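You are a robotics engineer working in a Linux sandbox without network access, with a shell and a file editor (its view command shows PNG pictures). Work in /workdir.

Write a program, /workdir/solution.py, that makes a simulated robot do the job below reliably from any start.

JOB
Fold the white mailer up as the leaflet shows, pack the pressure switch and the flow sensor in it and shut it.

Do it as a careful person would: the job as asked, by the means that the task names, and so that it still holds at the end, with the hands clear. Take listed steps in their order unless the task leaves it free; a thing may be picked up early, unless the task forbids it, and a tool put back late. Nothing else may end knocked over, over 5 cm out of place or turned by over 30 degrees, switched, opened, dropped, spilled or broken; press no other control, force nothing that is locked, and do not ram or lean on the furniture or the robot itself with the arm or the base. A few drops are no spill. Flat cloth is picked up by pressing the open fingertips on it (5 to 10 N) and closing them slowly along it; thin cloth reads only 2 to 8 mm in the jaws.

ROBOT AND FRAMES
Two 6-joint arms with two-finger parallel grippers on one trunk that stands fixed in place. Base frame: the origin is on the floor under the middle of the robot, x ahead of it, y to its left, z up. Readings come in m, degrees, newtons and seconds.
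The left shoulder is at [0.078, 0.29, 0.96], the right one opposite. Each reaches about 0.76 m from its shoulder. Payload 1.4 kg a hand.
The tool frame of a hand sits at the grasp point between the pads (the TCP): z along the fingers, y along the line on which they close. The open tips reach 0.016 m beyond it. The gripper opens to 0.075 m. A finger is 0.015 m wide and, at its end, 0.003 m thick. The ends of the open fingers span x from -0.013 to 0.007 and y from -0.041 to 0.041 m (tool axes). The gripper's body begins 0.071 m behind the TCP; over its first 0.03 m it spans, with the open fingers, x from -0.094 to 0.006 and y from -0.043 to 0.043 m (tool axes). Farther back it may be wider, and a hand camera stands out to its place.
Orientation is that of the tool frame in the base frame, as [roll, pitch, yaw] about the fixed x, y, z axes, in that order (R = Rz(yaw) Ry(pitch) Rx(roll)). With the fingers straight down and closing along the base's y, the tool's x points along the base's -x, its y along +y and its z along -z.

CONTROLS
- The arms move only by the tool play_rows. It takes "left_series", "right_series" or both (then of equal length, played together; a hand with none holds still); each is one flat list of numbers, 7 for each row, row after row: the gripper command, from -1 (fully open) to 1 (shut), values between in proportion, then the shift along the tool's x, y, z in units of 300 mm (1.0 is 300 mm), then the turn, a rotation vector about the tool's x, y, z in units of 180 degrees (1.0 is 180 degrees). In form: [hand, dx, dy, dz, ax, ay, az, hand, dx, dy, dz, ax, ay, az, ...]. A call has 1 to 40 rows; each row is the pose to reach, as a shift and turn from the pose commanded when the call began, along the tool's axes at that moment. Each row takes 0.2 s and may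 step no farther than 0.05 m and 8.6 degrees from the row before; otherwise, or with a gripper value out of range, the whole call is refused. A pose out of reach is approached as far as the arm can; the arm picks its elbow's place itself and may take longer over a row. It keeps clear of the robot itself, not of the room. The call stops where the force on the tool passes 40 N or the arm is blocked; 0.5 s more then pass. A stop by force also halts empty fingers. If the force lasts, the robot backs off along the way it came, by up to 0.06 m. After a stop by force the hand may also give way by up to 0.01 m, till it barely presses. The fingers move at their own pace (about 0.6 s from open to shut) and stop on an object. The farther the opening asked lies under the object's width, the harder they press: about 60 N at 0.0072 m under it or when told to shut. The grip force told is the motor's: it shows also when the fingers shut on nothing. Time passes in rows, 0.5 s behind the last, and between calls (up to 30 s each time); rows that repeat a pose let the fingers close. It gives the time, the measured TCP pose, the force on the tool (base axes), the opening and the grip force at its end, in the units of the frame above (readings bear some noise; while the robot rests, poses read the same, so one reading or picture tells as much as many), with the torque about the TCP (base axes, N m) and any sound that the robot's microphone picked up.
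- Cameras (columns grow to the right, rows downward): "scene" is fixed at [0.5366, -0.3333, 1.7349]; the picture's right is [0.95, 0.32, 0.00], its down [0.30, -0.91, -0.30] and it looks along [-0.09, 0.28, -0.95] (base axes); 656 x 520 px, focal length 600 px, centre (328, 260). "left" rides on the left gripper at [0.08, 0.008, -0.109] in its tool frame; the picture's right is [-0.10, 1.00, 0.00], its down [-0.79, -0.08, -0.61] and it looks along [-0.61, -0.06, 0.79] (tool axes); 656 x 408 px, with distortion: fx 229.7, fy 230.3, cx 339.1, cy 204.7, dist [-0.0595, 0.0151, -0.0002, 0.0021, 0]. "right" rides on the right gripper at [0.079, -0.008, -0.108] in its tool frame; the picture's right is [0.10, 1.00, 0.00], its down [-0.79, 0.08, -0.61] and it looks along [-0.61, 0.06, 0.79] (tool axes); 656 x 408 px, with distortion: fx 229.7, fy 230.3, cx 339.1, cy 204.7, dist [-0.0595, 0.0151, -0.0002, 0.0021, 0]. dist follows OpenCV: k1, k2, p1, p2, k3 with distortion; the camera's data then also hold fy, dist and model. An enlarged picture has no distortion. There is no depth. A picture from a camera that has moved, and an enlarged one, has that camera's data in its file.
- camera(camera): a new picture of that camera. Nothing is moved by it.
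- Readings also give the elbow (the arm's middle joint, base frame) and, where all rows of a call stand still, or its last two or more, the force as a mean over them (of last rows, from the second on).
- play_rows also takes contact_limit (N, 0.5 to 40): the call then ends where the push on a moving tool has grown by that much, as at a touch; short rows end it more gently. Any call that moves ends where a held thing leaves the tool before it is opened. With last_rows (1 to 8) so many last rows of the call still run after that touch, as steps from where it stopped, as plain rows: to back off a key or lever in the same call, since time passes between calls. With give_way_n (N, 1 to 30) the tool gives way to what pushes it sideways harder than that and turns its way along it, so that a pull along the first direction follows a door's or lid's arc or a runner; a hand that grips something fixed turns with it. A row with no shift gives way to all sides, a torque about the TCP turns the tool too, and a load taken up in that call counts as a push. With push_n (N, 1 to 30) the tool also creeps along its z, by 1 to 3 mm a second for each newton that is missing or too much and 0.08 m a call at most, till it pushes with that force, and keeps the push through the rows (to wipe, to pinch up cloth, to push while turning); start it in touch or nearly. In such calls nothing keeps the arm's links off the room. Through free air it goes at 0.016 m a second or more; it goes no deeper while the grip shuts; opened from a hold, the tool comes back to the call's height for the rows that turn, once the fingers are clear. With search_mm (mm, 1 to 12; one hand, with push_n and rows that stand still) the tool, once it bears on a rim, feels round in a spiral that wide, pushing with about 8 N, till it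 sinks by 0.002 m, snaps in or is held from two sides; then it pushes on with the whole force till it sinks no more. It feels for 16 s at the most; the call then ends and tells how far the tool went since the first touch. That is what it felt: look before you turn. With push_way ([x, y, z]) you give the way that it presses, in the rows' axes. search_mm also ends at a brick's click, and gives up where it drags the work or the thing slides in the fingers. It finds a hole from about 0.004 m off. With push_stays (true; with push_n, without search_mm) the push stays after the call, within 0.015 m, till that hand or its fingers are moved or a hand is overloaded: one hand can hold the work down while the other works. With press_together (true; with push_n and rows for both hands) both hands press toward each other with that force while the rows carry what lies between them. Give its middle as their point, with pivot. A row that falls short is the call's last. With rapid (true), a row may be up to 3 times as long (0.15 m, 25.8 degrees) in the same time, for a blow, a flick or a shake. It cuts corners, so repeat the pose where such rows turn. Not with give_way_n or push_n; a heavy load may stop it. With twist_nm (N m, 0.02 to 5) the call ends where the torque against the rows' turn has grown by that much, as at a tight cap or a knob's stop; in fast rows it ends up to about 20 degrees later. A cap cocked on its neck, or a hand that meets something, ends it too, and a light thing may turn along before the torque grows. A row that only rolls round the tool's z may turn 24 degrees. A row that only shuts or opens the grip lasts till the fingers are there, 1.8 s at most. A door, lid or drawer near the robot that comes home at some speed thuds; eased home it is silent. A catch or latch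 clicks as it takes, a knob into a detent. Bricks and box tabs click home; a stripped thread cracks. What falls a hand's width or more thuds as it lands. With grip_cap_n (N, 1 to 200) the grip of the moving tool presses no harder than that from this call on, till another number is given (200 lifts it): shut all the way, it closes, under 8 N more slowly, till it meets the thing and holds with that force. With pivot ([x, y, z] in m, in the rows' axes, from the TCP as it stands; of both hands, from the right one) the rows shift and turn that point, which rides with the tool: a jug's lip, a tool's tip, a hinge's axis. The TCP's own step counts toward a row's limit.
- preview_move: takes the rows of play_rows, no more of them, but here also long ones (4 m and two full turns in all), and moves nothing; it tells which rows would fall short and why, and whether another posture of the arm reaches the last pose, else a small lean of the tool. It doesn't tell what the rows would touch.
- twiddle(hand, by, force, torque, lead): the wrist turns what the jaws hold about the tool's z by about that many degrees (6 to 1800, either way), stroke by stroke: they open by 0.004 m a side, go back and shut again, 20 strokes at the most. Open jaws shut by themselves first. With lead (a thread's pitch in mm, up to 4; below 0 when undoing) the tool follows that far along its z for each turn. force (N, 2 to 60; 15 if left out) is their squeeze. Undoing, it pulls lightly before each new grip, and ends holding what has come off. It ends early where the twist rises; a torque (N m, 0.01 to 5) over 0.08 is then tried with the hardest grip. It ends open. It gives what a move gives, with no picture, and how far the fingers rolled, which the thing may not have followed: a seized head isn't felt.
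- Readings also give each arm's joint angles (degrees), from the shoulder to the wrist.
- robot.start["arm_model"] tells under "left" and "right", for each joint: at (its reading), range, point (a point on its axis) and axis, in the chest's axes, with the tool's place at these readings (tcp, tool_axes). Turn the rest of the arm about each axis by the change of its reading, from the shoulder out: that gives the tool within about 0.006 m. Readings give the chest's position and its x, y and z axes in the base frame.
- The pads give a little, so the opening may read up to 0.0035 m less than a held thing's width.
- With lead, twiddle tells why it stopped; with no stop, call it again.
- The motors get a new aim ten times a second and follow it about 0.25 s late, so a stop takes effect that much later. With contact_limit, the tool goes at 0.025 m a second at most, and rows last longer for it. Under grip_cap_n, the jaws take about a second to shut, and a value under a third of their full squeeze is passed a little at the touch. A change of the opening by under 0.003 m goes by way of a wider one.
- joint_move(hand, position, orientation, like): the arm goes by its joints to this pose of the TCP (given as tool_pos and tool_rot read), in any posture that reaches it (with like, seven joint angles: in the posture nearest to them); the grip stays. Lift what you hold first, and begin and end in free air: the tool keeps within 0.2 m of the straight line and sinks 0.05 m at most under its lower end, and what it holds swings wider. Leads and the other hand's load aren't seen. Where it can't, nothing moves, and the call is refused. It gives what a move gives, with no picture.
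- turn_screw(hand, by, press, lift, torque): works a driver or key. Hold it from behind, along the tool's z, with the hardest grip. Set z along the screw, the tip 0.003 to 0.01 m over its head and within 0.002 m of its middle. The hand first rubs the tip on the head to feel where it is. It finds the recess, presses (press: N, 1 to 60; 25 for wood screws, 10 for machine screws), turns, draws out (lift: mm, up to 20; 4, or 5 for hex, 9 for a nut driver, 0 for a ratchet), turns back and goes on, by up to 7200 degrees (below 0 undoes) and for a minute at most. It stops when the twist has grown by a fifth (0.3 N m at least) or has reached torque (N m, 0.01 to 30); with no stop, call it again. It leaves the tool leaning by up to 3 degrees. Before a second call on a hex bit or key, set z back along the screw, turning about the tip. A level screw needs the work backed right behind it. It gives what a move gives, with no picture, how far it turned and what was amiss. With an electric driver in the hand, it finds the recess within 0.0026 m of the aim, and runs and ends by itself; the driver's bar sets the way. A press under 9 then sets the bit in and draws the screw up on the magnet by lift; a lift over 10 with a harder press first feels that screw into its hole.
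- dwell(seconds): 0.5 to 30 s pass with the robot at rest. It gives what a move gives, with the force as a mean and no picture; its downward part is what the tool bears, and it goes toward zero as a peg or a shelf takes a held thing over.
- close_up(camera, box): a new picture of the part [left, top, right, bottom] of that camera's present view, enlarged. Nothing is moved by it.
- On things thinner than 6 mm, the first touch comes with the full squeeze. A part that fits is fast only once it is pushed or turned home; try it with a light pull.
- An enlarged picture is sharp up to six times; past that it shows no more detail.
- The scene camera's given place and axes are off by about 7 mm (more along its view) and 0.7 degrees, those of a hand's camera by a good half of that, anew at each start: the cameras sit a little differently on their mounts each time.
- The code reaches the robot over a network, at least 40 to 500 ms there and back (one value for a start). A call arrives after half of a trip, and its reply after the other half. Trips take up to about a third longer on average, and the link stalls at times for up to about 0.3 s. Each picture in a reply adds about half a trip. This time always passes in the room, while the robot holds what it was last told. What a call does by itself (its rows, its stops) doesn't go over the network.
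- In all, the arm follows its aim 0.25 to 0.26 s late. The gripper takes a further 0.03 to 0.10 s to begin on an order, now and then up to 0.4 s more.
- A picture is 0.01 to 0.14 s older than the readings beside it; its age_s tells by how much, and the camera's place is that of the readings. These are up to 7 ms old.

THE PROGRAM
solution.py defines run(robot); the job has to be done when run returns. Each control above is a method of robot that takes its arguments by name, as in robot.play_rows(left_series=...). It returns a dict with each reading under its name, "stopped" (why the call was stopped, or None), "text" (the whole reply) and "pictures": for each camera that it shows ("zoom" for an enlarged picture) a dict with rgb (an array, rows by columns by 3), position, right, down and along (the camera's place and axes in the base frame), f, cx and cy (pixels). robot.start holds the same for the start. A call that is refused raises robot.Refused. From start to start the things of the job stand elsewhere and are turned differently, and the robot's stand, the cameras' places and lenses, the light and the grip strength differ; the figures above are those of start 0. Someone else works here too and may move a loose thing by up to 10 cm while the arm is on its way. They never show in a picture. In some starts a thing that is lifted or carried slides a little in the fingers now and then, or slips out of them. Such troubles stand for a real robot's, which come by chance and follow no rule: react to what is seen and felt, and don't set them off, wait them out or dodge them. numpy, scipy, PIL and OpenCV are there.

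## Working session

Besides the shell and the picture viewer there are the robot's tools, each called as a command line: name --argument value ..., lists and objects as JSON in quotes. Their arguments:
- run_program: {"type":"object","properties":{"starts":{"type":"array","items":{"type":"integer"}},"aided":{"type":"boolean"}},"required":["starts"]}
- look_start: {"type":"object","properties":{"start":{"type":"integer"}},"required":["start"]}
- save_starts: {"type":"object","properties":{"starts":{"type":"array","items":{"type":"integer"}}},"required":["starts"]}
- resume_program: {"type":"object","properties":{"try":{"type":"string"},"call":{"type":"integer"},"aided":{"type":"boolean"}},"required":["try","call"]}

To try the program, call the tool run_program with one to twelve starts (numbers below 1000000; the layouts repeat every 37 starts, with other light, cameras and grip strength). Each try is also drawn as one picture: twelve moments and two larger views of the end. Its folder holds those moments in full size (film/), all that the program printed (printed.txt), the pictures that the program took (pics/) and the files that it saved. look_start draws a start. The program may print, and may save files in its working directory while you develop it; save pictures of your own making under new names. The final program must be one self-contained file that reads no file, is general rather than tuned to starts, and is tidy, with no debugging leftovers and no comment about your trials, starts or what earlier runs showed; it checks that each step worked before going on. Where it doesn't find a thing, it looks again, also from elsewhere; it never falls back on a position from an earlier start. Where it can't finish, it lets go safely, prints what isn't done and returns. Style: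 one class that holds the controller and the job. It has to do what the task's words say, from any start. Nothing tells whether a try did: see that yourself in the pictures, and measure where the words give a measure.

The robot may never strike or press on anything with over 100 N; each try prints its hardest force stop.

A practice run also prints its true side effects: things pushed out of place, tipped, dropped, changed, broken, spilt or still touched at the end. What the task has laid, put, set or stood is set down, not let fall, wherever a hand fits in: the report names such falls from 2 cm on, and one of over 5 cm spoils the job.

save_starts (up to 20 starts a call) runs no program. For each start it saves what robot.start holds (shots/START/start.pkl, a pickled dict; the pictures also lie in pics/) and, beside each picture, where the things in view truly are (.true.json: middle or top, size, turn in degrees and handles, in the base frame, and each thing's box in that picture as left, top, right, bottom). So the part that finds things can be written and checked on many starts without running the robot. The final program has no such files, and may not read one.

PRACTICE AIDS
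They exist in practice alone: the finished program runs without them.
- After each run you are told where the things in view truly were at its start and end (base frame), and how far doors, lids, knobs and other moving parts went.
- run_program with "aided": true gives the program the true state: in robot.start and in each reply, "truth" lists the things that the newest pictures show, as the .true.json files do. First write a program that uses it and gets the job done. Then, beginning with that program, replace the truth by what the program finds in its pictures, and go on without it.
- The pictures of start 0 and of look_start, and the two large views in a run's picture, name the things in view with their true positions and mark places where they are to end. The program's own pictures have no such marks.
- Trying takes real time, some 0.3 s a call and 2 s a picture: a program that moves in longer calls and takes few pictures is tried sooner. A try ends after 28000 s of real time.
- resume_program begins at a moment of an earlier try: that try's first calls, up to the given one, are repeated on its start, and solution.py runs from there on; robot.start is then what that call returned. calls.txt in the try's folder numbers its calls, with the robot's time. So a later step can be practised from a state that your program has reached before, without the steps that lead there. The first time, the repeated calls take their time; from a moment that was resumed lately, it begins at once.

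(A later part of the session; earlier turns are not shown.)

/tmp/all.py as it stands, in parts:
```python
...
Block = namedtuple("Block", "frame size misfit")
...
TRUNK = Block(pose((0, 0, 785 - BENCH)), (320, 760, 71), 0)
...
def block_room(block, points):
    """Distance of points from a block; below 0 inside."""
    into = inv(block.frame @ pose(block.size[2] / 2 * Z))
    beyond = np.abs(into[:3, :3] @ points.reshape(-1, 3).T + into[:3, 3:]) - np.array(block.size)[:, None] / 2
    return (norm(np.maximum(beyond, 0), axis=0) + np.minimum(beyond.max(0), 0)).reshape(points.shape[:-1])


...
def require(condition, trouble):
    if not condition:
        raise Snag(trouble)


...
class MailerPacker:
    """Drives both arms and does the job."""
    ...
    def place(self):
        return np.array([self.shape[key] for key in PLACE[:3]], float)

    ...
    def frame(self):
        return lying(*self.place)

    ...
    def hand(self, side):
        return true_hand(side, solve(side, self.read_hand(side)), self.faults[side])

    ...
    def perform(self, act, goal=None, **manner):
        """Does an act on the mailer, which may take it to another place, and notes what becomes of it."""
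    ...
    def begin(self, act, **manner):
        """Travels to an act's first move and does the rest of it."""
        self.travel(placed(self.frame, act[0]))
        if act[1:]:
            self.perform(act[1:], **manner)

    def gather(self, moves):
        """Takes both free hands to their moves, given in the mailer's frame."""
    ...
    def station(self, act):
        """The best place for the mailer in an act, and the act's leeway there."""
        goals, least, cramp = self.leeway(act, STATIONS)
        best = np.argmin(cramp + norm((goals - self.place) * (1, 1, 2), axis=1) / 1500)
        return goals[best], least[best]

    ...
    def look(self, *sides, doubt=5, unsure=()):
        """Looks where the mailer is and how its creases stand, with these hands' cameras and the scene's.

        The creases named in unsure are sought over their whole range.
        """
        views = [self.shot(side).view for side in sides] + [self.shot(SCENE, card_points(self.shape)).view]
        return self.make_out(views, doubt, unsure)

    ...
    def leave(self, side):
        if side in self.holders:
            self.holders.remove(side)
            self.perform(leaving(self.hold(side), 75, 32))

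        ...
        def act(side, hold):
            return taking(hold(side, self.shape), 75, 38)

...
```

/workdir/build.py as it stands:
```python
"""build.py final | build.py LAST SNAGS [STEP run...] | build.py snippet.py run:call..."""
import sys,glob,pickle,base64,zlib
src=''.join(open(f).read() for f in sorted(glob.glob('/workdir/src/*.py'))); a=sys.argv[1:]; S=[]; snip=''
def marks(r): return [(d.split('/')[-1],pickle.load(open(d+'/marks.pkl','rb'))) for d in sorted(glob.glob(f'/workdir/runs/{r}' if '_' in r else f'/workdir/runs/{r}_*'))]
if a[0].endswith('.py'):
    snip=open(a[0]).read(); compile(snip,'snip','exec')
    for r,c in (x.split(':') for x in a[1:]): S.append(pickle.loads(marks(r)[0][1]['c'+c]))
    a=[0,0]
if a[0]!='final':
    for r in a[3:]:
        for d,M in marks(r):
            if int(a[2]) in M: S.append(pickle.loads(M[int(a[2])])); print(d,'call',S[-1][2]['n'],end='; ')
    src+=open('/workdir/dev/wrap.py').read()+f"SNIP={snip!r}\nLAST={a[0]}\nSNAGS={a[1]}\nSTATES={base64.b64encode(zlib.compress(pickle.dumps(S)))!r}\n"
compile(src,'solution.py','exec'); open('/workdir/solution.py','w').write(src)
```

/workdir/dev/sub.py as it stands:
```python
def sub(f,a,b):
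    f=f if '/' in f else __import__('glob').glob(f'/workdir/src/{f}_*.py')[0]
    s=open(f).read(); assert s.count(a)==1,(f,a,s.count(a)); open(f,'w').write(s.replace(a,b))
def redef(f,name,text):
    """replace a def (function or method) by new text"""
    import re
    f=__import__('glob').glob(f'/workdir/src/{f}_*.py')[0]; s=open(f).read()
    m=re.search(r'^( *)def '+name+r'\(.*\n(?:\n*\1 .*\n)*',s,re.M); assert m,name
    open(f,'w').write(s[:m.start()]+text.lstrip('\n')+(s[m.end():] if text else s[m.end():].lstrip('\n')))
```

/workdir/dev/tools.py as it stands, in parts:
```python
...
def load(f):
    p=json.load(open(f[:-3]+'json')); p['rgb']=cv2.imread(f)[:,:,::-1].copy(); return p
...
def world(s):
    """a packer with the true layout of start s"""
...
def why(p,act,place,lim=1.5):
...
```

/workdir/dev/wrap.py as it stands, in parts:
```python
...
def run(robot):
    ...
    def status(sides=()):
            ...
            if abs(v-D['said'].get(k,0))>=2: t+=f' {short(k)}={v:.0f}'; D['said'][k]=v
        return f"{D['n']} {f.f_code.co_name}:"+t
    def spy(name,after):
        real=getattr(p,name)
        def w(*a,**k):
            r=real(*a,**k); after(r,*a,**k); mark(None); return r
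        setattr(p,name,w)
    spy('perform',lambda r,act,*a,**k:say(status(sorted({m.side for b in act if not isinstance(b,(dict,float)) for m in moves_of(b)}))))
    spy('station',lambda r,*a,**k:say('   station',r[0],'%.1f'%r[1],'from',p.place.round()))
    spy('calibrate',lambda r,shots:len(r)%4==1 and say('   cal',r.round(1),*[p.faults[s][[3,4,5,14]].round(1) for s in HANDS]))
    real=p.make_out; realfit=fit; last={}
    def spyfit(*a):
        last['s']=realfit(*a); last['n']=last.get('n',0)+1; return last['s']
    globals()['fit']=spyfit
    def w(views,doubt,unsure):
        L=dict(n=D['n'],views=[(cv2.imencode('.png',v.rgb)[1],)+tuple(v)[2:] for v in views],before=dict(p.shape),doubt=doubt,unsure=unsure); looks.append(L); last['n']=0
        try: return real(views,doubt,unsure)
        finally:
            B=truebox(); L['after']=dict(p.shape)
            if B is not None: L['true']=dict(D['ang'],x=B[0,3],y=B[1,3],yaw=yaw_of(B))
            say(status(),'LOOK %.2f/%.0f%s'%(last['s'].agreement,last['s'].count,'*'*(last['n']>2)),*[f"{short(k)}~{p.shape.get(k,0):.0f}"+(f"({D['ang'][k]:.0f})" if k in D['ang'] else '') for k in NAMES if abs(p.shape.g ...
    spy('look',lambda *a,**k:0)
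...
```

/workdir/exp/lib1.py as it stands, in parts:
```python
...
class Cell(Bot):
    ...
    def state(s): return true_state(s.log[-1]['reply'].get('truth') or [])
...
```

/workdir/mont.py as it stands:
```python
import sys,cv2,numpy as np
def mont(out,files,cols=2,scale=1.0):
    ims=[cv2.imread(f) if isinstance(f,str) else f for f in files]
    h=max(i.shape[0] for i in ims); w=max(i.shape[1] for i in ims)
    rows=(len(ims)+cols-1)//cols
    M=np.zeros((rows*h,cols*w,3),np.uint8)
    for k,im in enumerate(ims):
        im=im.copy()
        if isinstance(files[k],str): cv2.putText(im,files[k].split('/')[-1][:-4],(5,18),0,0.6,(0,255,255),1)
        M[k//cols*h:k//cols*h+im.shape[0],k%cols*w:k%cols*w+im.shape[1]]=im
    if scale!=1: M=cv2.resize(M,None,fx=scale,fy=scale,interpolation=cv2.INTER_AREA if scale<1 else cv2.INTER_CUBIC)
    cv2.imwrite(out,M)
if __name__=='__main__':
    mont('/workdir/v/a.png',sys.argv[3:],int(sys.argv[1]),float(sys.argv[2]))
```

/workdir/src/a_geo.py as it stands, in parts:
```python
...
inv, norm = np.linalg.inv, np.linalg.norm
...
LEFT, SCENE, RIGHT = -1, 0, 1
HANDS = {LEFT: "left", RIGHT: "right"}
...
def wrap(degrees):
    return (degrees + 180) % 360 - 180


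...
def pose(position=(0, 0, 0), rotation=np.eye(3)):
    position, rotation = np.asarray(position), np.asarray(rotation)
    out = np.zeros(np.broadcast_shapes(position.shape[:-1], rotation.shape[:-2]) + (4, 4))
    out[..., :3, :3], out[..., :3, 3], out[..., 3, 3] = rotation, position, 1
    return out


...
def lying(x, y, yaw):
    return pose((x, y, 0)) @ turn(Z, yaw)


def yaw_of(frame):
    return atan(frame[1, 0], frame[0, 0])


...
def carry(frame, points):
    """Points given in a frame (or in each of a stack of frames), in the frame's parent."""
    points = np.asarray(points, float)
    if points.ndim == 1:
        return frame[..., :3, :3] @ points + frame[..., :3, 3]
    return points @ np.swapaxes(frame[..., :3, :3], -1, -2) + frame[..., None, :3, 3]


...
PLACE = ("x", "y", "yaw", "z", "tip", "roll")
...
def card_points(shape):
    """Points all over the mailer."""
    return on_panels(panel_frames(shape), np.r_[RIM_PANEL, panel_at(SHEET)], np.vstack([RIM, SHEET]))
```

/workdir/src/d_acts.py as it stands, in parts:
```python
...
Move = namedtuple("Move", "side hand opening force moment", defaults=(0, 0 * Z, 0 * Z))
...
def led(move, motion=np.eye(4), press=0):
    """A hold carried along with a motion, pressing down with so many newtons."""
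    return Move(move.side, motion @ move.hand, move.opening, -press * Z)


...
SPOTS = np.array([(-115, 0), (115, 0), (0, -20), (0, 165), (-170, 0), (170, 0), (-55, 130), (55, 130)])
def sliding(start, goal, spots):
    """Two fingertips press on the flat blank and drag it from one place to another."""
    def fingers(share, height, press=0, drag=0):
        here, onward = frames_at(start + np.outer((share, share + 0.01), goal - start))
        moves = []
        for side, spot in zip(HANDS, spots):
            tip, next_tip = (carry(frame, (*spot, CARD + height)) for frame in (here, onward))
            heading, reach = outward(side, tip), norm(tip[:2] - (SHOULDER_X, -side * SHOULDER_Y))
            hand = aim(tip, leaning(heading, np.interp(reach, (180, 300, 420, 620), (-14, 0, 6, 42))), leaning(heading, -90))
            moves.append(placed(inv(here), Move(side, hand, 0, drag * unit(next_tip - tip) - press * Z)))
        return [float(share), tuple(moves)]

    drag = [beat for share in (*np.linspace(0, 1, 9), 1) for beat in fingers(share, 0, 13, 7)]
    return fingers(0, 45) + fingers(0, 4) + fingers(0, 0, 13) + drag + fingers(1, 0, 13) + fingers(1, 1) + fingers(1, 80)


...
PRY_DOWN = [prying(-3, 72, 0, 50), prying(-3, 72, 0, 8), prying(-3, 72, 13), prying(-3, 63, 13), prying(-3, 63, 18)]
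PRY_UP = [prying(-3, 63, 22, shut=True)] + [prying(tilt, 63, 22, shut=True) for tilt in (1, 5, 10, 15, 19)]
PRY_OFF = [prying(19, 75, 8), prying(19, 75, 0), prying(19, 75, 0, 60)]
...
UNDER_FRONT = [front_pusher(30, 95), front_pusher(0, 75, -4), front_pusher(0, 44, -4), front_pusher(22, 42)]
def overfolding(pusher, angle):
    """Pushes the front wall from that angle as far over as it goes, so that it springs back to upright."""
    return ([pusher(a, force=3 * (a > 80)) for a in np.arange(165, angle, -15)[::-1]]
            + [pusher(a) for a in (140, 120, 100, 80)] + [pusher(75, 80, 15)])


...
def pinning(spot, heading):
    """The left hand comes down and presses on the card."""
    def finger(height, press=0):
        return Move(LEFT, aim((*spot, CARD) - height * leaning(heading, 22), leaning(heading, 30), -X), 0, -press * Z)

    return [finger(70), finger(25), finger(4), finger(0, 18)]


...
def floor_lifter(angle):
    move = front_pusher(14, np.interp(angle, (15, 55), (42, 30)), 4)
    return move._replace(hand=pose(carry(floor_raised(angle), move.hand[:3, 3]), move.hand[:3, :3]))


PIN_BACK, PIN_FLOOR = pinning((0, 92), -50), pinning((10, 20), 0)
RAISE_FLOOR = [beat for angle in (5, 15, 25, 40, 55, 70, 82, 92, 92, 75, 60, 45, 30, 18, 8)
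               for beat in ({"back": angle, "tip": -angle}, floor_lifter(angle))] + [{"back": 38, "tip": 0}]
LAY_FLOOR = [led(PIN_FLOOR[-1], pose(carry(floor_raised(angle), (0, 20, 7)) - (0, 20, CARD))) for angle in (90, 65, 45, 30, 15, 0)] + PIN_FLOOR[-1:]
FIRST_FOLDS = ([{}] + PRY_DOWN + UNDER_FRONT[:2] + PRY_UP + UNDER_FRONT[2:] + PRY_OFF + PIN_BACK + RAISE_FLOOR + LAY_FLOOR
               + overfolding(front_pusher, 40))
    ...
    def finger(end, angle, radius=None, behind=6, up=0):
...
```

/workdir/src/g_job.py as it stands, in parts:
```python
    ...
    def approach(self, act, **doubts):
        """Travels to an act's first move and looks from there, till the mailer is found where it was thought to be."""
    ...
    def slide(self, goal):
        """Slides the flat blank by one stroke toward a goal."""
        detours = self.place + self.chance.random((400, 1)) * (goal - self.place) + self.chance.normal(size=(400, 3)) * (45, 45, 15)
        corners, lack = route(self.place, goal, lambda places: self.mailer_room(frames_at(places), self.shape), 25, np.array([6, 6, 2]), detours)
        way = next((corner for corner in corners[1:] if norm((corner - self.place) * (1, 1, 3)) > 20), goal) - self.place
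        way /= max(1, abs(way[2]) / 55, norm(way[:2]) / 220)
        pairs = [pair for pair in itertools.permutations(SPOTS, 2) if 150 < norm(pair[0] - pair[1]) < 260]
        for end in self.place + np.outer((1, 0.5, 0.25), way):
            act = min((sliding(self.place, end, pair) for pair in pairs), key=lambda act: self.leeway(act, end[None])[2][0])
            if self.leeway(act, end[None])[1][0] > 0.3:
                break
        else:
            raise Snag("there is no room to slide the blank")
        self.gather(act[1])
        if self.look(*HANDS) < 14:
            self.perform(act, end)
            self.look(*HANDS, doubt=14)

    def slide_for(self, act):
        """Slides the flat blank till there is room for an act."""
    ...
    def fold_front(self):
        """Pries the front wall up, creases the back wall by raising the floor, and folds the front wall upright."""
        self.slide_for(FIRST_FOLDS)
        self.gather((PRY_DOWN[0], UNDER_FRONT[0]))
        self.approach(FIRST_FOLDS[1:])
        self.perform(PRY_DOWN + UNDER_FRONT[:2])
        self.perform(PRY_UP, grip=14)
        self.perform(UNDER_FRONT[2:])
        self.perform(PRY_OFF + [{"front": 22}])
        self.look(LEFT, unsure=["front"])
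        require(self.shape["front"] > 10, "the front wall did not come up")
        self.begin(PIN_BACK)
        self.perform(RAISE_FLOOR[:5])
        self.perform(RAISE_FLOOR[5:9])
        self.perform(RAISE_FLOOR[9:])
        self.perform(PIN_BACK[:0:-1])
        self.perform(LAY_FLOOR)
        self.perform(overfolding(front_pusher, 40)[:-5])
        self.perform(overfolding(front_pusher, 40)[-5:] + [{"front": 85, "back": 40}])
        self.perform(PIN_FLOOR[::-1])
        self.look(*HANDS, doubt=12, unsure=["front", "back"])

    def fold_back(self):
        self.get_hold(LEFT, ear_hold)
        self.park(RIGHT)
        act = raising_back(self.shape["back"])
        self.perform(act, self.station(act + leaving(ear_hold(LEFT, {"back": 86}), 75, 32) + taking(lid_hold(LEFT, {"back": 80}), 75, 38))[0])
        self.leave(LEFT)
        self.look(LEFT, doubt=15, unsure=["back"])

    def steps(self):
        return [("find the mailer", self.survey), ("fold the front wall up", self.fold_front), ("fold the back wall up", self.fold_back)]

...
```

```bash
cd /workdir && python3 - <<'E'
exec(open('dev/tools.py').read())
for s,pl in ((4,(340,136,-30)),(17,(350,88,-26)),(25,(370,64,-22))):
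    p=world(s); why(p,FIRST_FOLDS,np.array(pl,float))
    for sh in ({},{'back':55,'tip':-55}):
        P=card_points({**sh,**dict(zip(PLACE,pl))}); print({k:(round(block_room(B,P).min()),carry(inv(lying(*pl)),P[block_room(B,P).argmin()]).round()) for k,B in dict(p.things,trunk=TRUNK).items()})
E
grep -n "def sliding" -A22 src/d_acts.py | tail -8
```

```text
[340. 136. -30.] {'card': (-0.4, 47), 'Rtrunk': (0.9, 7), 'arms': (0.7, 6)}
{'leaflet': (24, array([ 52., 253.,   2.])), 'tray': (6, array([197., -43.,   2.])), 'pressure switch': (64, array([195., -46.,   2.])), 'flow sensor': (47, array([197., -33.,   2.])), 'trunk': (44, array([-197.,  -23.,    2.]))}
{'leaflet': (24, array([ 52., 253.,   1.])), 'tray': (18, array([197.,  38.,  21.])), 'pressure switch': (114, array([197.,  -3.,  79.])), 'flow sensor': (61, array([200.,  22.,  44.])), 'trunk': (8, array([-197.,   -3.,   79.]))}
[350.  88. -26.] {'card': (-0.4, 0), 'arms': (0.7, 6), 'Rflow sensor': (0.5, 14), 'Rtray': (0.8, 69)}
{'leaflet': (18, array([ 57., 252.,   2.])), 'tray': (-4, array([112., -97.,   2.])), 'pressure switch': (4, array([184., -47.,   2.])), 'flow sensor': (58, array([125., -90.,   2.])), 'trunk': (44, array([-197.,  -33.,    2.]))}
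{'leaflet': (18, array([ 57., 252.,   1.])), 'tray': (21, array([145.,  37.,  23.])), 'pressure switch': (69, array([188.,   8.,  63.])), 'flow sensor': (141, array([158.,  -6.,  83.])), 'trunk': (11, array([-197.,   -3.,   79.]))}
[370.  64. -22.] {'card': (-0.5, 23), 'arms': (0.7, 6), 'Rtray': (0.2, 14), 'Rflow sensor': (-0.2, 69)}
{'leaflet': (19, array([ 57., 252.,   2.])), 'tray': (-2, array([112., -97.,   2.])), 'pressure switch': (29, array([197., -43.,   2.])), 'flow sensor': (4, array([148., -49.,   2.])), 'trunk': (45, array([-197.,  -43.,    2.]))}
{'leaflet': (19, array([ 57., 252.,   1.])), 'tray': (42, array([200.,  25.,  39.])), 'pressure switch': (71, array([197.,   9.,  62.])), 'flow sensor': (72, array([145.,   7.,  65.])), 'trunk': (26, array([-197.,   -3.,   79.]))}
86-
87-def prying(tilt, opening, press, height=CARD, shut=False):
88-    """The left hand stands with one finger on the floor; the other one is at the front wall's edge."""
89-    inner = pose((-35, -44 + 0.4 * (opening - 63), height)) @ turn(X, -tilt) @ aim(0 * Z, -Z, -X)
90-    return Move(LEFT, inner @ pose(-(opening / 2 + 2) * Y), 0 if shut else opening, -press * Z)
91-
92-
93-PRY_DOWN = [prying(-3, 72, 0, 50), prying(-3, 72, 0, 8), prying(-3, 72, 13), prying(-3, 63, 13), prying(-3, 63, 18)]
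```

```bash
cd /workdir && python3 mont.py 3 0.8 shots/4/pics/000_scene.png shots/17/pics/000_scene.png shots/25/pics/000_scene.png
```

```text
(no output)
```

View /workdir/v/a.png

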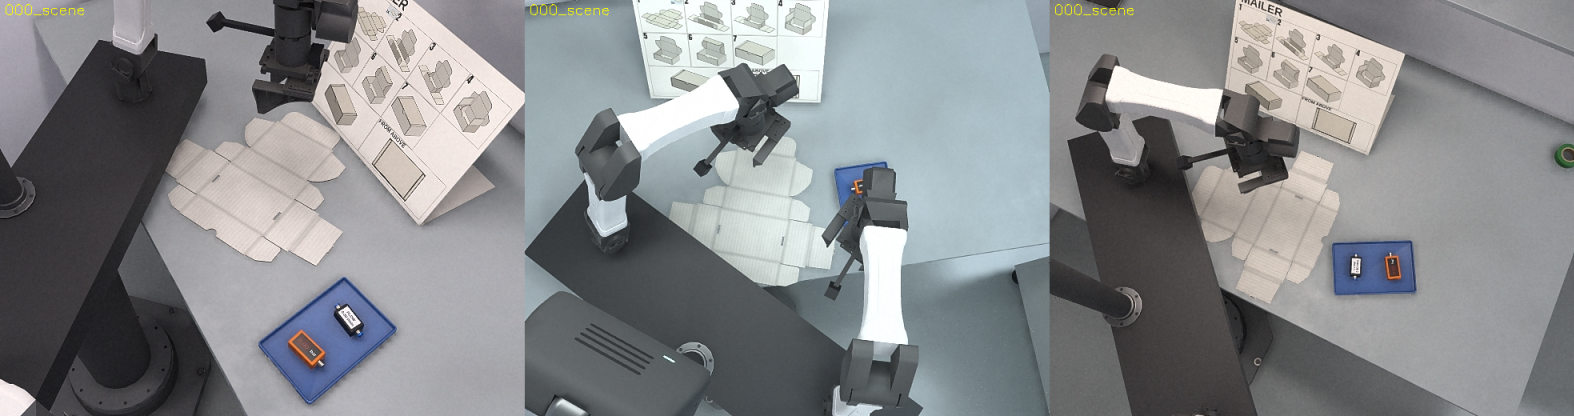

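```bash
cd /workdir && python3 - <<'E'
exec(open('dev/sub.py').read())
sub('g','''            self.perform(act, end)
''','''            self.perform(act[:-6], end)
            self.perform([tuple(led(move, pose((move.hand - inv(self.frame) @ self.hand(move.side))[:3, 3] * (1, 1, 0))) for move in act[-7])] * 2)
            self.perform(act[-6:], end)
''')
sub('g','''        self.perform(RAISE_FLOOR[:5])
        self.perform(RAISE_FLOOR[5:9])
        self.perform(RAISE_FLOOR[9:])
''','''        self.perform(RAISE_FLOOR[:18])
        self.perform(RAISE_FLOOR[18:])
''')
sub('g','''        self.perform(overfolding(front_pusher, 40)[-5:] + [{"front": 85, "back": 40}])
''','''        for move in overfolding(front_pusher, 40)[-5:]:
            self.perform([move, {"front": 85}])
''')
sub('g','''        self.perform(act, self.station(''','''        self.perform(act[:-4], self.station(''')
sub('g','''        self.leave(LEFT)
        self.look(LEFT, doubt=15''','''        self.perform(act[-4:])
        self.leave(LEFT)
        self.look(LEFT, doubt=15''')
E
python3 build.py 2 0 1 064
```

```text
064_start28 call 43; 064_start3 call 43; 064_start9 call 43; 
```

resume_program --try "064_start3" --call 43 --aided true

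```text
start 3: the program ran to its end; ended at 183 s after 40 calls; force stops 1, the hardest at 40 N; side effects: mailer is still touched; mailer front is still touched; picture: runs/065_start3/film.png
truly, at the start (base frame, m): white mailer middle [0.473, -0.019, 0.741], turned 45.0 degrees; pressure switch middle [0.598, -0.169, 0.754], turned 173.0 degrees; white mailer inside top [0.47, -0.017, 0.743], turned 45.0 degrees; flow sensor middle [0.579, -0.257, 0.754], turned 163.0 degrees; mailer leaflet middle [0.592, 0.355, 0.873], turned -39.0 degrees; white mailer right lid wing middle [0.426, 0.156, 0.741], turned to 0.0 degrees (shut 90.0, open 0.0); white mailer tuck flap middle [0.31, 0.142, 0.741], turned to -0.0 degrees (shut 90.0, open 0.0); white mailer lid middle [0.362, 0.091, 0.741], turned to -0.0 degrees (shut 90.0, open 0.0); white mailer right back ear middle [0.49, 0.108, 0.741], turned to 0.0 degrees (shut 90.0, open 0.0)
truly, at the end (base frame, m): white mailer middle [0.402, 0.024, 0.741], turned -7.0 degrees; pressure switch middle [0.598, -0.169, 0.754], turned 173.0 degrees; white mailer inside top [0.403, 0.028, 0.743], turned -7.0 degrees; flow sensor middle [0.579, -0.257, 0.754], turned 163.0 degrees; white mailer front wall middle [0.398, -0.009, 0.762], turned to 132.5 degrees (shut 90.0, open 0.0); white mailer back wall middle [0.411, 0.098, 0.758], turned to 36.6 degrees (shut 90.0, open 0.0); white mailer right front ear middle [0.5, -0.022, 0.761], turned to -0.7 degrees (shut 90.0, open 0.0); white mailer right outer wall middle [0.513, 0.011, 0.742], turned to 0.3 degrees (shut 90.0, open 0.0); white mailer right back ear middle [0.513, 0.084, 0.757], turned to 0.3 degrees (shut 90.0, open 0.0); white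 mailer left front ear middle [0.297, 0.003, 0.761], turned to -0.8 degrees (shut 90.0, open 0.0); white mailer left outer wall middle [0.292, 0.038, 0.742], turned to 0.6 degrees (shut 90.0, open 0.0); white mailer right wall top middle [0.543, 0.007, 0.742], turned to -0.2 degrees (shut 90.0, open 0.0); white mailer left back ear middle [0.31, 0.108, 0.757], turned to 1.2 degrees (shut 90.0, open 0.0); white mailer lid middle [0.419, 0.159, 0.804], turned to 0.1 degrees (shut 90.0, open 0.0); white mailer left wall top middle [0.262, 0.042, 0.742], turned to 0.5 degrees (shut 90.0, open 0.0); white mailer right inner wall middle [0.573, 0.003, 0.742], turned to 0.0 degrees (shut 90.0, open 0.0)
truly, parts that move: white mailer right lid wing turns from 90 (shut) to 0 (open) degrees: 0 at the start, 0 to 0.3 on the way, 0.3 at the end; white mailer tuck flap turns from 90 (shut) to 0 (open) degrees: -0 at the start, -0 to 0.4 on the way, 0.4 at the end; white mailer lid turns from 90 (shut) to 0 (open) degrees: -0 at the start, -0 to 0.9 on the way, 0.1 at the end; white mailer right back ear turns from 90 (shut) to 0 (open) degrees: 0 at the start, 0 to 0.3 on the way, 0.3 at the end; white mailer left lid wing turns from 90 (shut) to 0 (open) degrees: 0 at the start, 0 to 1.3 on the way, 1.3 at the end; white mailer back wall turns from 90 (shut) to 0 (open) degrees: -0 at the start, -0 to 89.8 on the way, 36.6 at the end; white mailer left inner wall turns from 90 (shut) to 0 (open) degrees: -0 at the start, -0 to -0 on the way, -0 at the end; white mailer left wall top turns from 90 (shut) to 0 (open) degrees: -0 at the start, -0 to 1 on the way, 0.5 at the end
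```

resume_program --try "064_start28" --call 43 --aided true

```text
start 28: the program ran to its end; ended at 157 s after 44 calls; force stops 0; side effects: mailer front is still touched; picture: runs/066_start28/film.png
truly, at the start (base frame, m): white mailer middle [0.266, 0.04, 0.741], turned -63.0 degrees; pressure switch middle [0.55, -0.091, 0.754], turned -85.0 degrees; white mailer inside top [0.269, 0.042, 0.743], turned -63.0 degrees; flow sensor middle [0.64, -0.091, 0.754], turned -95.0 degrees; white mailer right inner wall middle [0.344, -0.113, 0.741], turned to -0.0 degrees (shut 90.0, open 0.0); white mailer right wall top middle [0.33, -0.086, 0.741], turned to -0.0 degrees (shut 90.0, open 0.0); white mailer right outer wall middle [0.316, -0.058, 0.741], turned to -0.0 degrees (shut 90.0, open 0.0); white mailer right front ear middle [0.243, -0.086, 0.741], turned to -0.0 degrees (shut 90.0, open 0.0); white mailer right back ear middle [0.381, -0.015, 0.741], turned to 0.0 degrees (shut 90.0, open 0.0); white mailer left outer wall middle [0.215, 0.139, 0.741], turned to -0.0 degrees (shut 90.0, open 0.0); white mailer back wall middle [0.336, 0.076, 0.741], turned to -0.0 degrees (shut 90.0, open 0.0); white mailer left back ear middle [0.288, 0.167, 0.741], turned to 0.0 degrees (shut 90.0, open 0.0); white mailer left wall top middle [0.201, 0.167, 0.741], turned to -0.0 degrees (shut 90.0, open 0.0); white mailer front wall middle [0.196, 0.005, 0.741], turned to 0.0 degrees (shut 90.0, open 0.0); white mailer left front ear middle [0.15, 0.096, 0.741], turned to -0.0 degrees (shut 90.0, open 0.0); white mailer left inner wall middle [0.188, 0.193, 0.741], turned to -0.0 degrees (shut 90.0, open 0.0)
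truly, at the end (base frame, m): white mailer middle [0.37, 0.076, 0.745], turned -6.0 degrees; pressure switch middle [0.55, -0.091, 0.754], turned -85.0 degrees; white mailer inside top [0.37, 0.08, 0.746], turned -6.0 degrees; flow sensor middle [0.64, -0.091, 0.754], turned -95.0 degrees; white mailer front wall middle [0.361, -0.001, 0.751], turned to 9.3 degrees (shut 90.0, open 0.0); white mailer right front ear middle [0.463, -0.012, 0.751], turned to 0.1 degrees (shut 90.0, open 0.0); white mailer left front ear middle [0.259, 0.011, 0.75], turned to 0.2 degrees (shut 90.0, open 0.0); white mailer left outer wall middle [0.259, 0.089, 0.745], turned to 0.7 degrees (shut 90.0, open 0.0); white mailer right outer wall middle [0.48, 0.064, 0.745], turned to 0.3 degrees (shut 90.0, open 0.0); white mailer left wall top middle [0.229, 0.092, 0.745], turned to -0.0 degrees (shut 90.0, open 0.0); white mailer right wall top middle [0.511, 0.06, 0.745], turned to 0.9 degrees (shut 90.0, open 0.0); white mailer left inner wall middle [0.199, 0.096, 0.745], turned to -0.0 degrees (shut 90.0, open 0.0); white mailer back wall middle [0.378, 0.155, 0.743], turned to 0.5 degrees (shut 90.0, open 0.0); white mailer right inner wall middle [0.54, 0.057, 0.746], turned to 0.1 degrees (shut 90.0, open 0.0); white mailer left back ear middle [0.277, 0.165, 0.743], turned to 0.8 degrees (shut 90.0, open 0.0); white mailer right back ear middle [0.48, 0.142, 0.744], turned to 0.3 degrees (shut 90.0, open 0.0)
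truly, parts that move: white mailer right inner wall turns from 90 (shut) to 0 (open) degrees: -0 at the start, -0 to 0.2 on the way, 0.1 at the end; white mailer right wall top turns from 90 (shut) to 0 (open) degrees: -0 at the start, -0.2 to 1.1 on the way, 0.9 at the end; white mailer right outer wall turns from 90 (shut) to 0 (open) degrees: -0 at the start, -0.1 to 0.7 on the way, 0.3 at the end; white mailer right front ear turns from 90 (shut) to 0 (open) degrees: -0 at the start, -0 to 0.1 on the way, 0.1 at the end; white mailer right back ear turns from 90 (shut) to 0 (open) degrees: 0 at the start, 0 to 0.3 on the way, 0.3 at the end; white mailer left outer wall turns from 90 (shut) to 0 (open) degrees: -0 at the start, -0 to 0.7 on the way, 0.7 at the end; white mailer back wall turns from 90 (shut) to 0 (open) degrees: -0 at the start, -0 to 0.5 on the way, 0.5 at the end; white mailer left back ear turns from 90 (shut) to 0 (open) degrees: 0 at the start, 0 to 0.8 on the way, 0.8 at the end
```

```bash
cd /workdir && cat > o.sh <<'E'
for r in "$@"; do for f in /workdir/runs/${r}*/out.txt; do echo "#" $(basename $(dirname $f)); grep -v "  cal" $f; done; done
E
sh o.sh 065 066
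```

```text
# 065_start3
== 1 fold the front wall up t=94 cpu=0
   station [390.  16. -14.] 0.5 from [467. -21.  45.]
48 slide: box(-1, -1, 0, 0) LOOK 0.95/726
49 slide: L(55 130 3)-8-0+2 o0.0 F19 R(-115 0 3)+4-5-0 o0.0 F14 box(18, -12, 13, 0)
50 slide: L(63 130 3)-14+2+3 o0.0 F10 R(-119 5 3)+3-4+1 o0.0 F2 box(15, -11, 11, 0)
51 slide: L(55 130 83)-1+0-2 o0.0 F1 R(-115 0 83)-0-0-1 o0.0 F2
54 slide: box(-1, -1, 1, 0) LOOK 0.96/703
   station [390.  16. -14.] 0.5 from [409.   1.   1.]
59 slide: box(-1, -2, 0, 0) LOOK 0.96/577
60 slide: L(0 165 3)-7-2+1 o0.0 F17 R(170 0 3)+1+3-2 o0.0 F15 box(11, -6, 7, 0)
61 slide: L(7 167 3)-11-2+2 o0.0 F6 R(169 -3 3)+5+8+6 o0.0 F3 box(10, -4, 5, 0)
62 slide: L(0 165 83)-0-2-2 o0.0 F4 R(170 0 83)-1+1-3 o0.0 F3
65 slide: box(0, -1, 0, 0) LOOK 0.96/643
   station [390.  16. -14.] 0.5 from [398.  11.  -9.]
70 approach: box(1, -1, 0, 0) LOOK 0.95/424
71 fold_front: L(-35 -77 1)-2-2+1 o62.9 F22 R(30 -126 6)-0-0+1 o0.0 F4 box(1, -4, 0, 0)
72 fold_front: L(-35 -76 14)-4+2-3 o56.9 F24 box(1, -5, 1, 0) front=24
73 fold_front: R(30 -92 13)-2-3-5 o0.0 F4
74 fold_front: L(-35 -77 73)-2-1-1 o74.6 F1 box(-2, 3, 2, 2) front=10
76 fold_front: box(0, 1, 0, 2) LOOK 0.93/344
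78 fold_front: L(0 92 3)-7+4-0 o0.0 F28 box(0, 2, 0, 3) back=2
79 fold_front: R(30 60 134)-2-3+0 o0.0 F4 box(0, 53, 0, 90) back=90 front=12
80 fold_front: R(30 -91 28)+0-1-0 o0.0 F2 box(1, 14, 0, 40) back=40 front=9
81 fold_front: L(-6 99 26)+1-2-1 o0.0 F3 box(0, 12, 0, 39)
82 fold_front: L(10 20 3)-6+5-0 o0.0 F28 box(0, -1, 0, 0) back=37 front=33
   ! 83 stopped stopped in row 9 (left hand): the force on the tool passed i
83 do_job: L(12 25 8)+0+0+0 o0.0 F7 R(27 -21 29)+0+0+0 o0.0 F4 box(-1, 9, 0, 0) front=133 SNAG stopped in row 9 (left hand): the force on the tool passed its limit a ['fold_front', 'perform', 'go', 'play']
== end t=183 cpu=13
# 066_start28
== 1 fold the front wall up t=85 cpu=1
   station [370.  64.  -6.] -0.0 from [259.  39. -63.]
48 slide: box(-1, -2, 0, 0) LOOK 0.95/683
49 slide: L(0 165 3)-6-1-1 o0.0 F15 R(170 -0 3)-6-3+1 o0.0 F20 box(-16, -7, -9, 0)
50 slide: L(6 166 3)-3-1+0 o0.0 F3 R(176 3 3)-4-3+3 o0.0 F7 box(-13, -6, -7, 0)
51 slide: L(0 165 83)-0+1-1 o0.0 F2 R(170 -0 83)+0+0-2 o0.0 F3 box(-12, -5, -7, 0)
54 slide: box(-2, -2, 0, 0) LOOK 0.95/721
   station [370.  64.  -6.] -0.0 from [292.  82. -32.]
59 slide: box(-1, 0, 0, 0) LOOK 0.95/716
60 slide: L(0 165 3)-9+2-1 o0.0 F12 R(115 0 3)-5-2+1 o0.0 F16 box(-5, 0, -1, 0)
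61 slide: L(9 163 3)-1+1+1 o0.0 F2 R(120 2 3)-4-3+2 o0.0 F7 box(-3, 0, -1, 0)
62 slide: L(0 165 83)+0-0-1 o0.0 F1 R(115 0 83)-1+1-2 o0.0 F2 box(-3, 1, 0, 0)
65 slide: box(-1, -1, 0, 0) LOOK 0.95/799
   station [370.  64.  -6.] -0.0 from [300.  94. -18.]
70 slide: box(-2, -2, 0, 0) LOOK 0.94/735
71 slide: L(0 165 3)+9+1-0 o0.0 F12 R(115 0 3)-1-4+1 o0.0 F18 box(-10, 7, -4, 0)
72 slide: L(-9 164 3)+2+2+1 o0.0 F1 R(116 4 3)-1-1+4 o0.0 F6 box(-8, 6, -2, 0)
73 slide: L(0 165 83)-0+1-1 o0.0 F2 R(115 0 83)+0+1-2 o0.0 F2 box(-7, 6, -2, 0)
76 slide: box(-1, 0, 0, 0) LOOK 0.96/774
   station [370.  64.  -6.] -0.0 from [365.  71.  -8.]
81 approach: box(0, -1, 0, 0) LOOK 0.92/300
82 fold_front: L(-35 -77 1)-0-2-1 o62.7 F16 R(30 -126 6)-1-1-1 o0.0 F3 box(-1, -2, 0, 0)
83 fold_front: L(-35 -76 14)-2+2-4 o56.7 F20 front=23
84 fold_front: R(30 -92 13)-0-2-4 o0.0 F4
85 fold_front: L(-35 -77 73)-2-1-1 o74.7 F2 box(-2, 4, 2, 1) front=9
87 fold_front: box(-1, 1, 1, 1) LOOK 0.84/249
87 do_job: L(-36 -79 73)-2-1-1 o74.7 F2 R(29 -97 13)+0-3-5 o0.0 F1 SNAG the front wall did not come up ['fold_front']
== end t=156 cpu=18
```

```bash
cd /workdir && python3 - <<'E'
exec(open('dev/sub.py').read())
s=open('src/g_job.py').read(); i=s.index('            self.perform(act[:-6], end)'); j=s.index('            self.look(*HANDS, doubt=14)')
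open('src/g_job.py','w').write(s[:i]+'            self.perform(act, end)\n'+s[j:])
sub('d','finger(4), finger(0, 18)]','finger(4), finger(0), finger(0, 3), finger(0, 12)]')
sub('d','fingers(0, 4) + fingers(0, 0, 13)','fingers(0, 4) + fingers(0, 0) + fingers(0, 0, 13)')
sub('d','''floor_lifter(angle))] + [{"back": 38, "tip": 0}]''','''floor_lifter(angle))] + [{"back": 38, "tip": 0, "front": 30}]''')
sub('d','''(90, 65, 45, 30, 15, 0)] + PIN_FLOOR[-1:]''','''(90, 65, 45, 30, 15, 0)] + PIN_FLOOR[-3:]''')
sub('g','''        pairs = [pair for pair in itertools.permutations(SPOTS, 2) if''','''        spots = [spot for spot in SPOTS if spot[1] < 50 or self.shape.get("back", 0) < 12]
        pairs = [pair for pair in itertools.permutations(spots, 2) if''')
redef('g','fold_front','''
    def crease_walls(self):
        """Pries the front wall up, gets a finger under it, and creases the back wall by raising the floor."""
        self.slide_for(FIRST_FOLDS)
        self.gather((PRY_DOWN[0], UNDER_FRONT[0]))
        self.approach(FIRST_FOLDS[1:])
        self.perform(PRY_DOWN + UNDER_FRONT[:2])
        self.perform(PRY_UP, grip=14)
        self.perform(UNDER_FRONT[2:], grip=14)
        self.perform(PRY_OFF)
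        self.begin(PIN_BACK)
        self.perform(RAISE_FLOOR)
        self.perform(PIN_BACK[:0:-1] + LAY_FLOOR)
        self.look(RIGHT, unsure=["front", "back"])
        require(self.shape["back"] > 22, "the walls did not come up")

    def fold_front(self):
        self.perform(overfolding(front_pusher, 40)[:-5])
        for move in overfolding(front_pusher, 40)[-5:]:
            self.perform([move, {"front": 85}])
        self.perform(PIN_FLOOR[::-1])
        self.look(*HANDS, doubt=12, unsure=["front"])
''')
sub('g','("fold the front wall up", self.fold_front)','("make room", lambda: self.slide_for(FIRST_FOLDS)), ("crease the walls", self.crease_walls), ("fold the front wall up", self.fold_front)')
sub('dev/wrap.py',"spy('station',lambda r,*a,**k:say('   station',r[0],'%.1f'%r[1],'from',p.place.round()))","spy('station',lambda r,*a,**k:say('   station %.0f,%.0f,%.0f %.1f from %.0f,%.0f,%.0f'%(*r[0],r[1],*p.place)))")
sub('dev/wrap.py',"say(status(),'LOOK","t=status()\n            if 'slide' not in t or last['n']>2: say(t,'LOOK")
open('dev/tools.py','a').write('''def state(run,key):
    st=pickle.loads(pickle.load(open(glob.glob(f'/workdir/runs/{run}*/marks.pkl')[0],'rb'))[key])[1]
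    p=MailerPacker.__new__(MailerPacker); p.__dict__.update(st); p.moves={k:Move(*v) for k,v in p.moves.items()}; p.things={k:Block(*v) for k,v in p.things.items()}; return p
''')
exec(open('dev/tools.py').read())
p=state('066',1); why(p,FIRST_FOLDS,np.array([380,64,-10.])); w=world(28)
for k in p.things: print(k,p.things[k].frame[:3,3],yaw_of(p.things[k].frame).round(),p.things[k].size,w.things[k].frame[:3,3],yaw_of(w.things[k].frame).round())
E
cat > x.py <<'E'
p.crease_walls(); p.fold_front(); p.fold_back()
E
python3 build.py x.py 065:65 066:76
```

```text
[380.  64. -10.] {'card': (0.1, 55), 'arms': (0.7, 6), 'Rtray': (0.2, 14), 'Rpressure switch': (1.5, 73)}
leaflet [575.7 456.1  80.8] -52.0 (420, 302, 100) [582.7 455.8  80.8] -52.0
pressure switch [542.7 -80.1   3. ] 94.0 (56, 32, 21) [550. -91.   4.] -85.0
tray [588.6 -85.4   0. ] 2.0 (190, 125, 10) [594.1 -91.2   0. ] 2.0
flow sensor [633.2 -84.4   3. ] 83.0 (48, 28, 20) [640. -91.   4.] -95.0
```

resume_program --try "065_start3" --call 65 --aided true

```text
start 3: the program ran to its end; ended at 233 s after 42 calls; force stops 0; side effects: none; picture: runs/067_start3/film.png
truly, at the start (base frame, m): white mailer middle [0.473, -0.019, 0.741], turned 45.0 degrees; pressure switch middle [0.598, -0.169, 0.754], turned 173.0 degrees; white mailer inside top [0.47, -0.017, 0.743], turned 45.0 degrees; flow sensor middle [0.579, -0.257, 0.754], turned 163.0 degrees; mailer leaflet middle [0.592, 0.355, 0.873], turned -39.0 degrees; white mailer right lid wing middle [0.426, 0.156, 0.741], turned to 0.0 degrees (shut 90.0, open 0.0); white mailer tuck flap middle [0.31, 0.142, 0.741], turned to -0.0 degrees (shut 90.0, open 0.0); white mailer lid middle [0.362, 0.091, 0.741], turned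 to -0.0 degrees (shut 90.0, open 0.0); white mailer right back ear middle [0.49, 0.108, 0.741], turned to 0.0 degrees (shut 90.0, open 0.0)
truly, at the end (base frame, m): white mailer middle [0.528, 0.049, 0.741], turned -27.0 degrees; pressure switch middle [0.598, -0.169, 0.754], turned 173.0 degrees; white mailer inside top [0.53, 0.052, 0.743], turned -27.0 degrees; flow sensor middle [0.579, -0.257, 0.754], turned 163.0 degrees; white mailer left lid wing middle [0.487, 0.172, 0.839], turned to 0.3 degrees (shut 90.0, open 0.0); white mailer left back ear middle [0.465, 0.15, 0.766], turned to -0.0 degrees (shut 90.0, open 0.0); white mailer left inner wall middle [0.375, 0.126, 0.742], turned to 0.1 degrees (shut 90.0, open 0.0); white mailer left wall top middle [0.402, 0.113, 0.742], turned to 0.9 degrees (shut 90.0, open 0.0); white mailer left outer wall middle [0.429, 0.099, 0.742], turned to 0.2 degrees (shut 90.0, open 0.0); white mailer left front ear middle [0.409, 0.04, 0.766], turned to -4.9 degrees (shut 90.0, open 0.0); white mailer lid middle [0.569, 0.13, 0.839], turned to 0.6 degrees (shut 90.0, open 0.0); white mailer back wall middle [0.556, 0.104, 0.767], turned to 67.6 degrees (shut 90.0, open 0.0); white mailer tuck flap middle [0.582, 0.154, 0.907], turned to 0.4 degrees (shut 90.0, open 0.0); white mailer front wall middle [0.501, -0.005, 0.767], turned to 72.3 degrees (shut 90.0, open 0.0); mailer leaflet middle [0.592, 0.355, 0.873], turned -39.0 degrees; white mailer right lid wing middle [0.651, 0.089, 0.839], turned to 0.3 degrees (shut 90.0, open 0.0)
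truly, parts that move: white mailer right lid wing turns from 90 (shut) to 0 (open) degrees: 0 at the start, 0 to 0.3 on the way, 0.3 at the end; white mailer tuck flap turns from 90 (shut) to 0 (open) degrees: -0 at the start, -0 to 0.4 on the way, 0.4 at the end; white mailer lid turns from 90 (shut) to 0 (open) degrees: -0 at the start, -0.2 to 1 on the way, 0.6 at the end; white mailer right back ear turns from 90 (shut) to 0 (open) degrees: 0 at the start, -1.2 to 0.3 on the way, -1.2 at the end; white mailer left inner wall turns from 90 (shut) to 0 (open) degrees: -0 at the start, -0 to 0.1 on the way, 0.1 at the end; white mailer left wall top turns from 90 (shut) to 0 (open) degrees: -0 at the start, -0 to 1 on the way, 0.9 at the end; white mailer left front ear turns from 90 (shut) to 0 (open) degrees: -0 at the start, -13.6 to 0.2 on the way, -4.9 at the end; white mailer left outer wall turns from 90 (shut) to 0 (open) degrees: -0 at the start, -0.1 to 1 on the way, 0.2 at the end
```

resume_program --try "066_start28" --call 76 --aided true

```text
start 28: the program ran to its end; ended at 226 s after 42 calls; force stops 0; side effects: none; picture: runs/068_start28/film.png
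truly, at the start (base frame, m): white mailer middle [0.266, 0.04, 0.741], turned -63.0 degrees; pressure switch middle [0.55, -0.091, 0.754], turned -85.0 degrees; white mailer inside top [0.269, 0.042, 0.743], turned -63.0 degrees; flow sensor middle [0.64, -0.091, 0.754], turned -95.0 degrees; white mailer right inner wall middle [0.344, -0.113, 0.741], turned to -0.0 degrees (shut 90.0, open 0.0); white mailer right wall top middle [0.33, -0.086, 0.741], turned to -0.0 degrees (shut 90.0, open 0.0); white mailer right outer wall middle [0.316, -0.058, 0.741], turned to -0.0 degrees (shut 90.0, open 0.0); white mailer right front ear middle [0.243, -0.086, 0.741], turned to -0.0 degrees (shut 90.0, open 0.0); white mailer right back ear middle [0.381, -0.015, 0.741], turned to 0.0 degrees (shut 90.0, open 0.0); white mailer left outer wall middle [0.215, 0.139, 0.741], turned to -0.0 degrees (shut 90.0, open 0.0); white mailer back wall middle [0.336, 0.076, 0.741], turned to -0.0 degrees (shut 90.0, open 0.0); white mailer left back ear middle [0.288, 0.167, 0.741], turned to 0.0 degrees (shut 90.0, open 0.0); white mailer left wall top middle [0.201, 0.167, 0.741], turned to -0.0 degrees (shut 90.0, open 0.0); white mailer front wall middle [0.196, 0.005, 0.741], turned to 0.0 degrees (shut 90.0, open 0.0); white mailer left front ear middle [0.15, 0.096, 0.741], turned to -0.0 degrees (shut 90.0, open 0.0); white mailer left inner wall middle [0.188, 0.193, 0.741], turned to -0.0 degrees (shut 90.0, open 0.0)
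truly, at the end (base frame, m): white mailer middle [0.568, 0.106, 0.741], turned -19.0 degrees; pressure switch middle [0.55, -0.091, 0.754], turned -85.0 degrees; white mailer inside top [0.569, 0.11, 0.743], turned -19.0 degrees; flow sensor middle [0.64, -0.091, 0.754], turned -95.0 degrees; white mailer left lid wing middle [0.511, 0.222, 0.839], turned to 0.1 degrees (shut 90.0, open 0.0); white mailer left back ear middle [0.491, 0.198, 0.766], turned to -0.4 degrees (shut 90.0, open 0.0); white mailer left inner wall middle [0.406, 0.162, 0.743], turned to -0.0 degrees (shut 90.0, open 0.0); white mailer left wall top middle [0.434, 0.152, 0.742], turned to 1.3 degrees (shut 90.0, open 0.0); white mailer left outer wall middle [0.463, 0.142, 0.742], turned to 0.6 degrees (shut 90.0, open 0.0); white mailer left front ear middle [0.451, 0.081, 0.766], turned to -2.1 degrees (shut 90.0, open 0.0); white mailer lid middle [0.598, 0.192, 0.839], turned to 0.8 degrees (shut 90.0, open 0.0); white mailer back wall middle [0.588, 0.165, 0.767], turned to 67.3 degrees (shut 90.0, open 0.0); white mailer tuck flap middle [0.607, 0.218, 0.907], turned to 0.3 degrees (shut 90.0, open 0.0); mailer leaflet middle [0.529, 0.409, 0.873], turned -53.0 degrees; white mailer front wall middle [0.548, 0.049, 0.767], turned to 70.2 degrees (shut 90.0, open 0.0); white mailer right lid wing middle [0.685, 0.163, 0.839], turned to 0.2 degrees (shut 90.0, open 0.0)
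truly, parts that move: white mailer right inner wall turns from 90 (shut) to 0 (open) degrees: -0 at the start, -0 to 0.2 on the way, 0.1 at the end; white mailer right wall top turns from 90 (shut) to 0 (open) degrees: -0 at the start, -0.2 to 1.1 on the way, 0.8 at the end; white mailer right outer wall turns from 90 (shut) to 0 (open) degrees: -0 at the start, -0.1 to 1 on the way, 0.2 at the end; white mailer right front ear turns from 90 (shut) to 0 (open) degrees: -0 at the start, -12.9 to 0.1 on the way, -2.8 at the end; white mailer right back ear turns from 90 (shut) to 0 (open) degrees: 0 at the start, -1.1 to 0.4 on the way, -1.1 at the end; white mailer left outer wall turns from 90 (shut) to 0 (open) degrees: -0 at the start, -0 to 2.6 on the way, 0.6 at the end; white mailer back wall turns from 90 (shut) to 0 (open) degrees: -0 at the start, -0 to 136.8 on the way, 67.3 at the end; white mailer left back ear turns from 90 (shut) to 0 (open) degrees: 0 at the start, -3.5 to 0.8 on the way, -0.4 at the end
```

```bash
cd /workdir && sh o.sh 067 068
```

```text
# 067_start3
   station 390,16,-14 0.5 from 398,11,-9
70 approach: box(1, -1, 0, 0) LOOK 0.94/426
71 crease_walls: L(-35 -77 1)-2-2+1 o63.1 F19 R(30 -126 6)+0+0+1 o0.0 F4 box(1, -5, 0, 0)
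72 crease_walls: L(-35 -76 14)-4+2-3 o57.8 F23 box(1, -6, 0, 0) front=24
73 crease_walls: R(30 -92 13)-1-3-6 o0.0 F4 box(1, -6, 1, 0)
74 crease_walls: L(-35 -77 73)-2-1-1 o74.9 F2 box(-1, 2, 2, 2) front=11
76 crease_walls: L(0 92 3)-5+3+2 o0.0 F25 box(-1, 2, 2, 3) back=3
77 crease_walls: R(30 -91 28)+1-1+1 o0.0 F2 box(-2, 12, 2, 37) back=37
78 crease_walls: L(10 20 3)-2+4+3 o0.0 F23 box(0, -1, 2, 0) back=34 front=34
80 crease_walls: box(-1, -1, 0, 0) LOOK 0.89/563
81 fold_front: R(30 -10 18)-3-8+6 o0.0 F18 box(0, 4, 1, 0) feL=-14 front=142 feR=-14
82 fold_front: R(30 -21 34)-1-2-1 o0.0 F3 feL=-5 front=132 feR=-5
83 fold_front: R(30 -34 42)-1-1-3 o0.0 F4 front=112
84 fold_front: R(30 -49 46)+0-1-4 o0.0 F3 front=91
85 fold_front: R(30 -64 44)+1-0-2 o0.0 F3 front=73
86 fold_front: R(30 -87 75)+1-1-2 o0.0 F3
87 fold_front: L(-16 20 68)+0-0-1 o0.0 F1
90 fold_front: box(0, 0, 0, 0) LOOK 0.86/796 feL~0(-5) feR~0(-5)
93 approach: box(-2, -1, 0, 0) LOOK 0.89/446 feL~0(-5) feR~0(-5)
94 take: R(45 -60 30)+0-0+1 o2.4 F2
   station 440,40,-26 2.6 from 402,13,-6
96 bring: R(45 -60 30)-3+0+2 o2.4 F5 box(-6, 0, 1, 1)
99 approach: box(2, 0, -1, 1) LOOK 0.89/554 feL~0(-5) feR~0(-5)
100 take: L(-99 78 20)-0-1+1 o2.2 F0
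101 leave: R(50 -84 102)-0+1-1 o32.4 F1
   station 520,52,-30 2.9 from 433,43,-24
103 fold_back: L(-99 25 21)+5-3+7 o2.4 F13 box(11, -9, 0, 4) back=136
104 fold_back: L(-99 54 34)-1+1+0 o1.9 F3 box(4, 1, 0, 1) back=86
105 leave: L(-156 57 82)+1+1-0 o31.9 F3 box(5, -3, 3, 0) back=68
107 fold_back: box(-1, -2, 0, 0) LOOK 0.90/682 feL~0(-5) feR~0(-5)
== end t=232 cpu=14
# 068_start28
   station 370,64,-10 0.5 from 365,71,-8
81 approach: box(0, -1, 0, 0) LOOK 0.92/299
82 crease_walls: L(-35 -77 1)-0-2-1 o62.4 F19 R(30 -127 6)-0-1-1 o0.0 F3 box(-1, -1, 0, 0)
83 crease_walls: L(-35 -76 14)-2+2-4 o56.1 F19 box(-1, -2, 0, 0) front=23
84 crease_walls: R(30 -92 13)-0-2-3 o0.0 F4
85 crease_walls: L(-35 -77 73)-2-1-2 o75.0 F2 box(-3, 5, 2, 1) front=10
87 crease_walls: L(0 92 3)-3+2+0 o0.0 F22 box(-3, 6, 2, 2)
88 crease_walls: R(30 -91 28)+1-0+1 o0.0 F2 box(-2, 15, 2, 37) back=36
89 crease_walls: L(10 20 3)-3+3+0 o0.0 F24 box(-2, 4, 2, 0) back=34 front=28
91 crease_walls: box(-1, 2, 0, 0) LOOK 0.80/343
92 fold_front: R(30 -10 18)-3-7+7 o0.0 F20 box(-1, 5, 1, 0) feR=-13 feL=-13 front=142
93 fold_front: R(30 -21 34)-2-1-0 o0.0 F3 feR=-3 feL=-3 front=131
94 fold_front: R(30 -34 42)-1-0-2 o0.0 F2 box(0, 5, 1, 0) front=112
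95 fold_front: R(30 -49 46)+1+0-3 o0.0 F4 front=92
96 fold_front: R(30 -64 44)+1-0-3 o0.0 F4 front=72
97 fold_front: R(30 -87 75)+1-0-3 o0.0 F4
98 fold_front: L(-16 20 68)+1-0-0 o0.0 F2
101 fold_front: box(0, 2, 0, 0) LOOK 0.88/698
104 approach: box(-2, -1, 0, 0) LOOK 0.93/614
105 take: R(45 -61 30)-1+1-0 o2.4 F3 box(-3, -1, 0, 0)
   station 320,220,-30 1.8 from 367,79,-5
107 bring: R(45 -61 30)+0+1+1 o2.4 F5 box(-1, -1, 0, 2) front=70
110 approach: box(3, -7, 1, 2) LOOK 0.85/575
111 take: L(-99 79 18)-1-2+3 o2.1 F2 box(4, -8, 1, 2) back=31
112 leave: R(51 -90 101)-1-0-1 o32.4 F1
   station 550,112,-22 1.4 from 320,228,-31
114 fold_back: L(-99 25 21)+6-2+8 o2.7 F10 box(11, 3, 1, 4) beL=-4 outL=3 back=137 lid=2
115 fold_back: L(-99 54 34)+7+2+7 o2.1 F5 box(12, 4, 0, 2) beL=-0 back=87
116 leave: L(-156 57 82)+1+1-1 o32.1 F2 box(12, -1, 3, 0) outL=1 back=67
118 fold_back: box(-3, 0, 0, 0) LOOK 0.84/660
== end t=226 cpu=12
```

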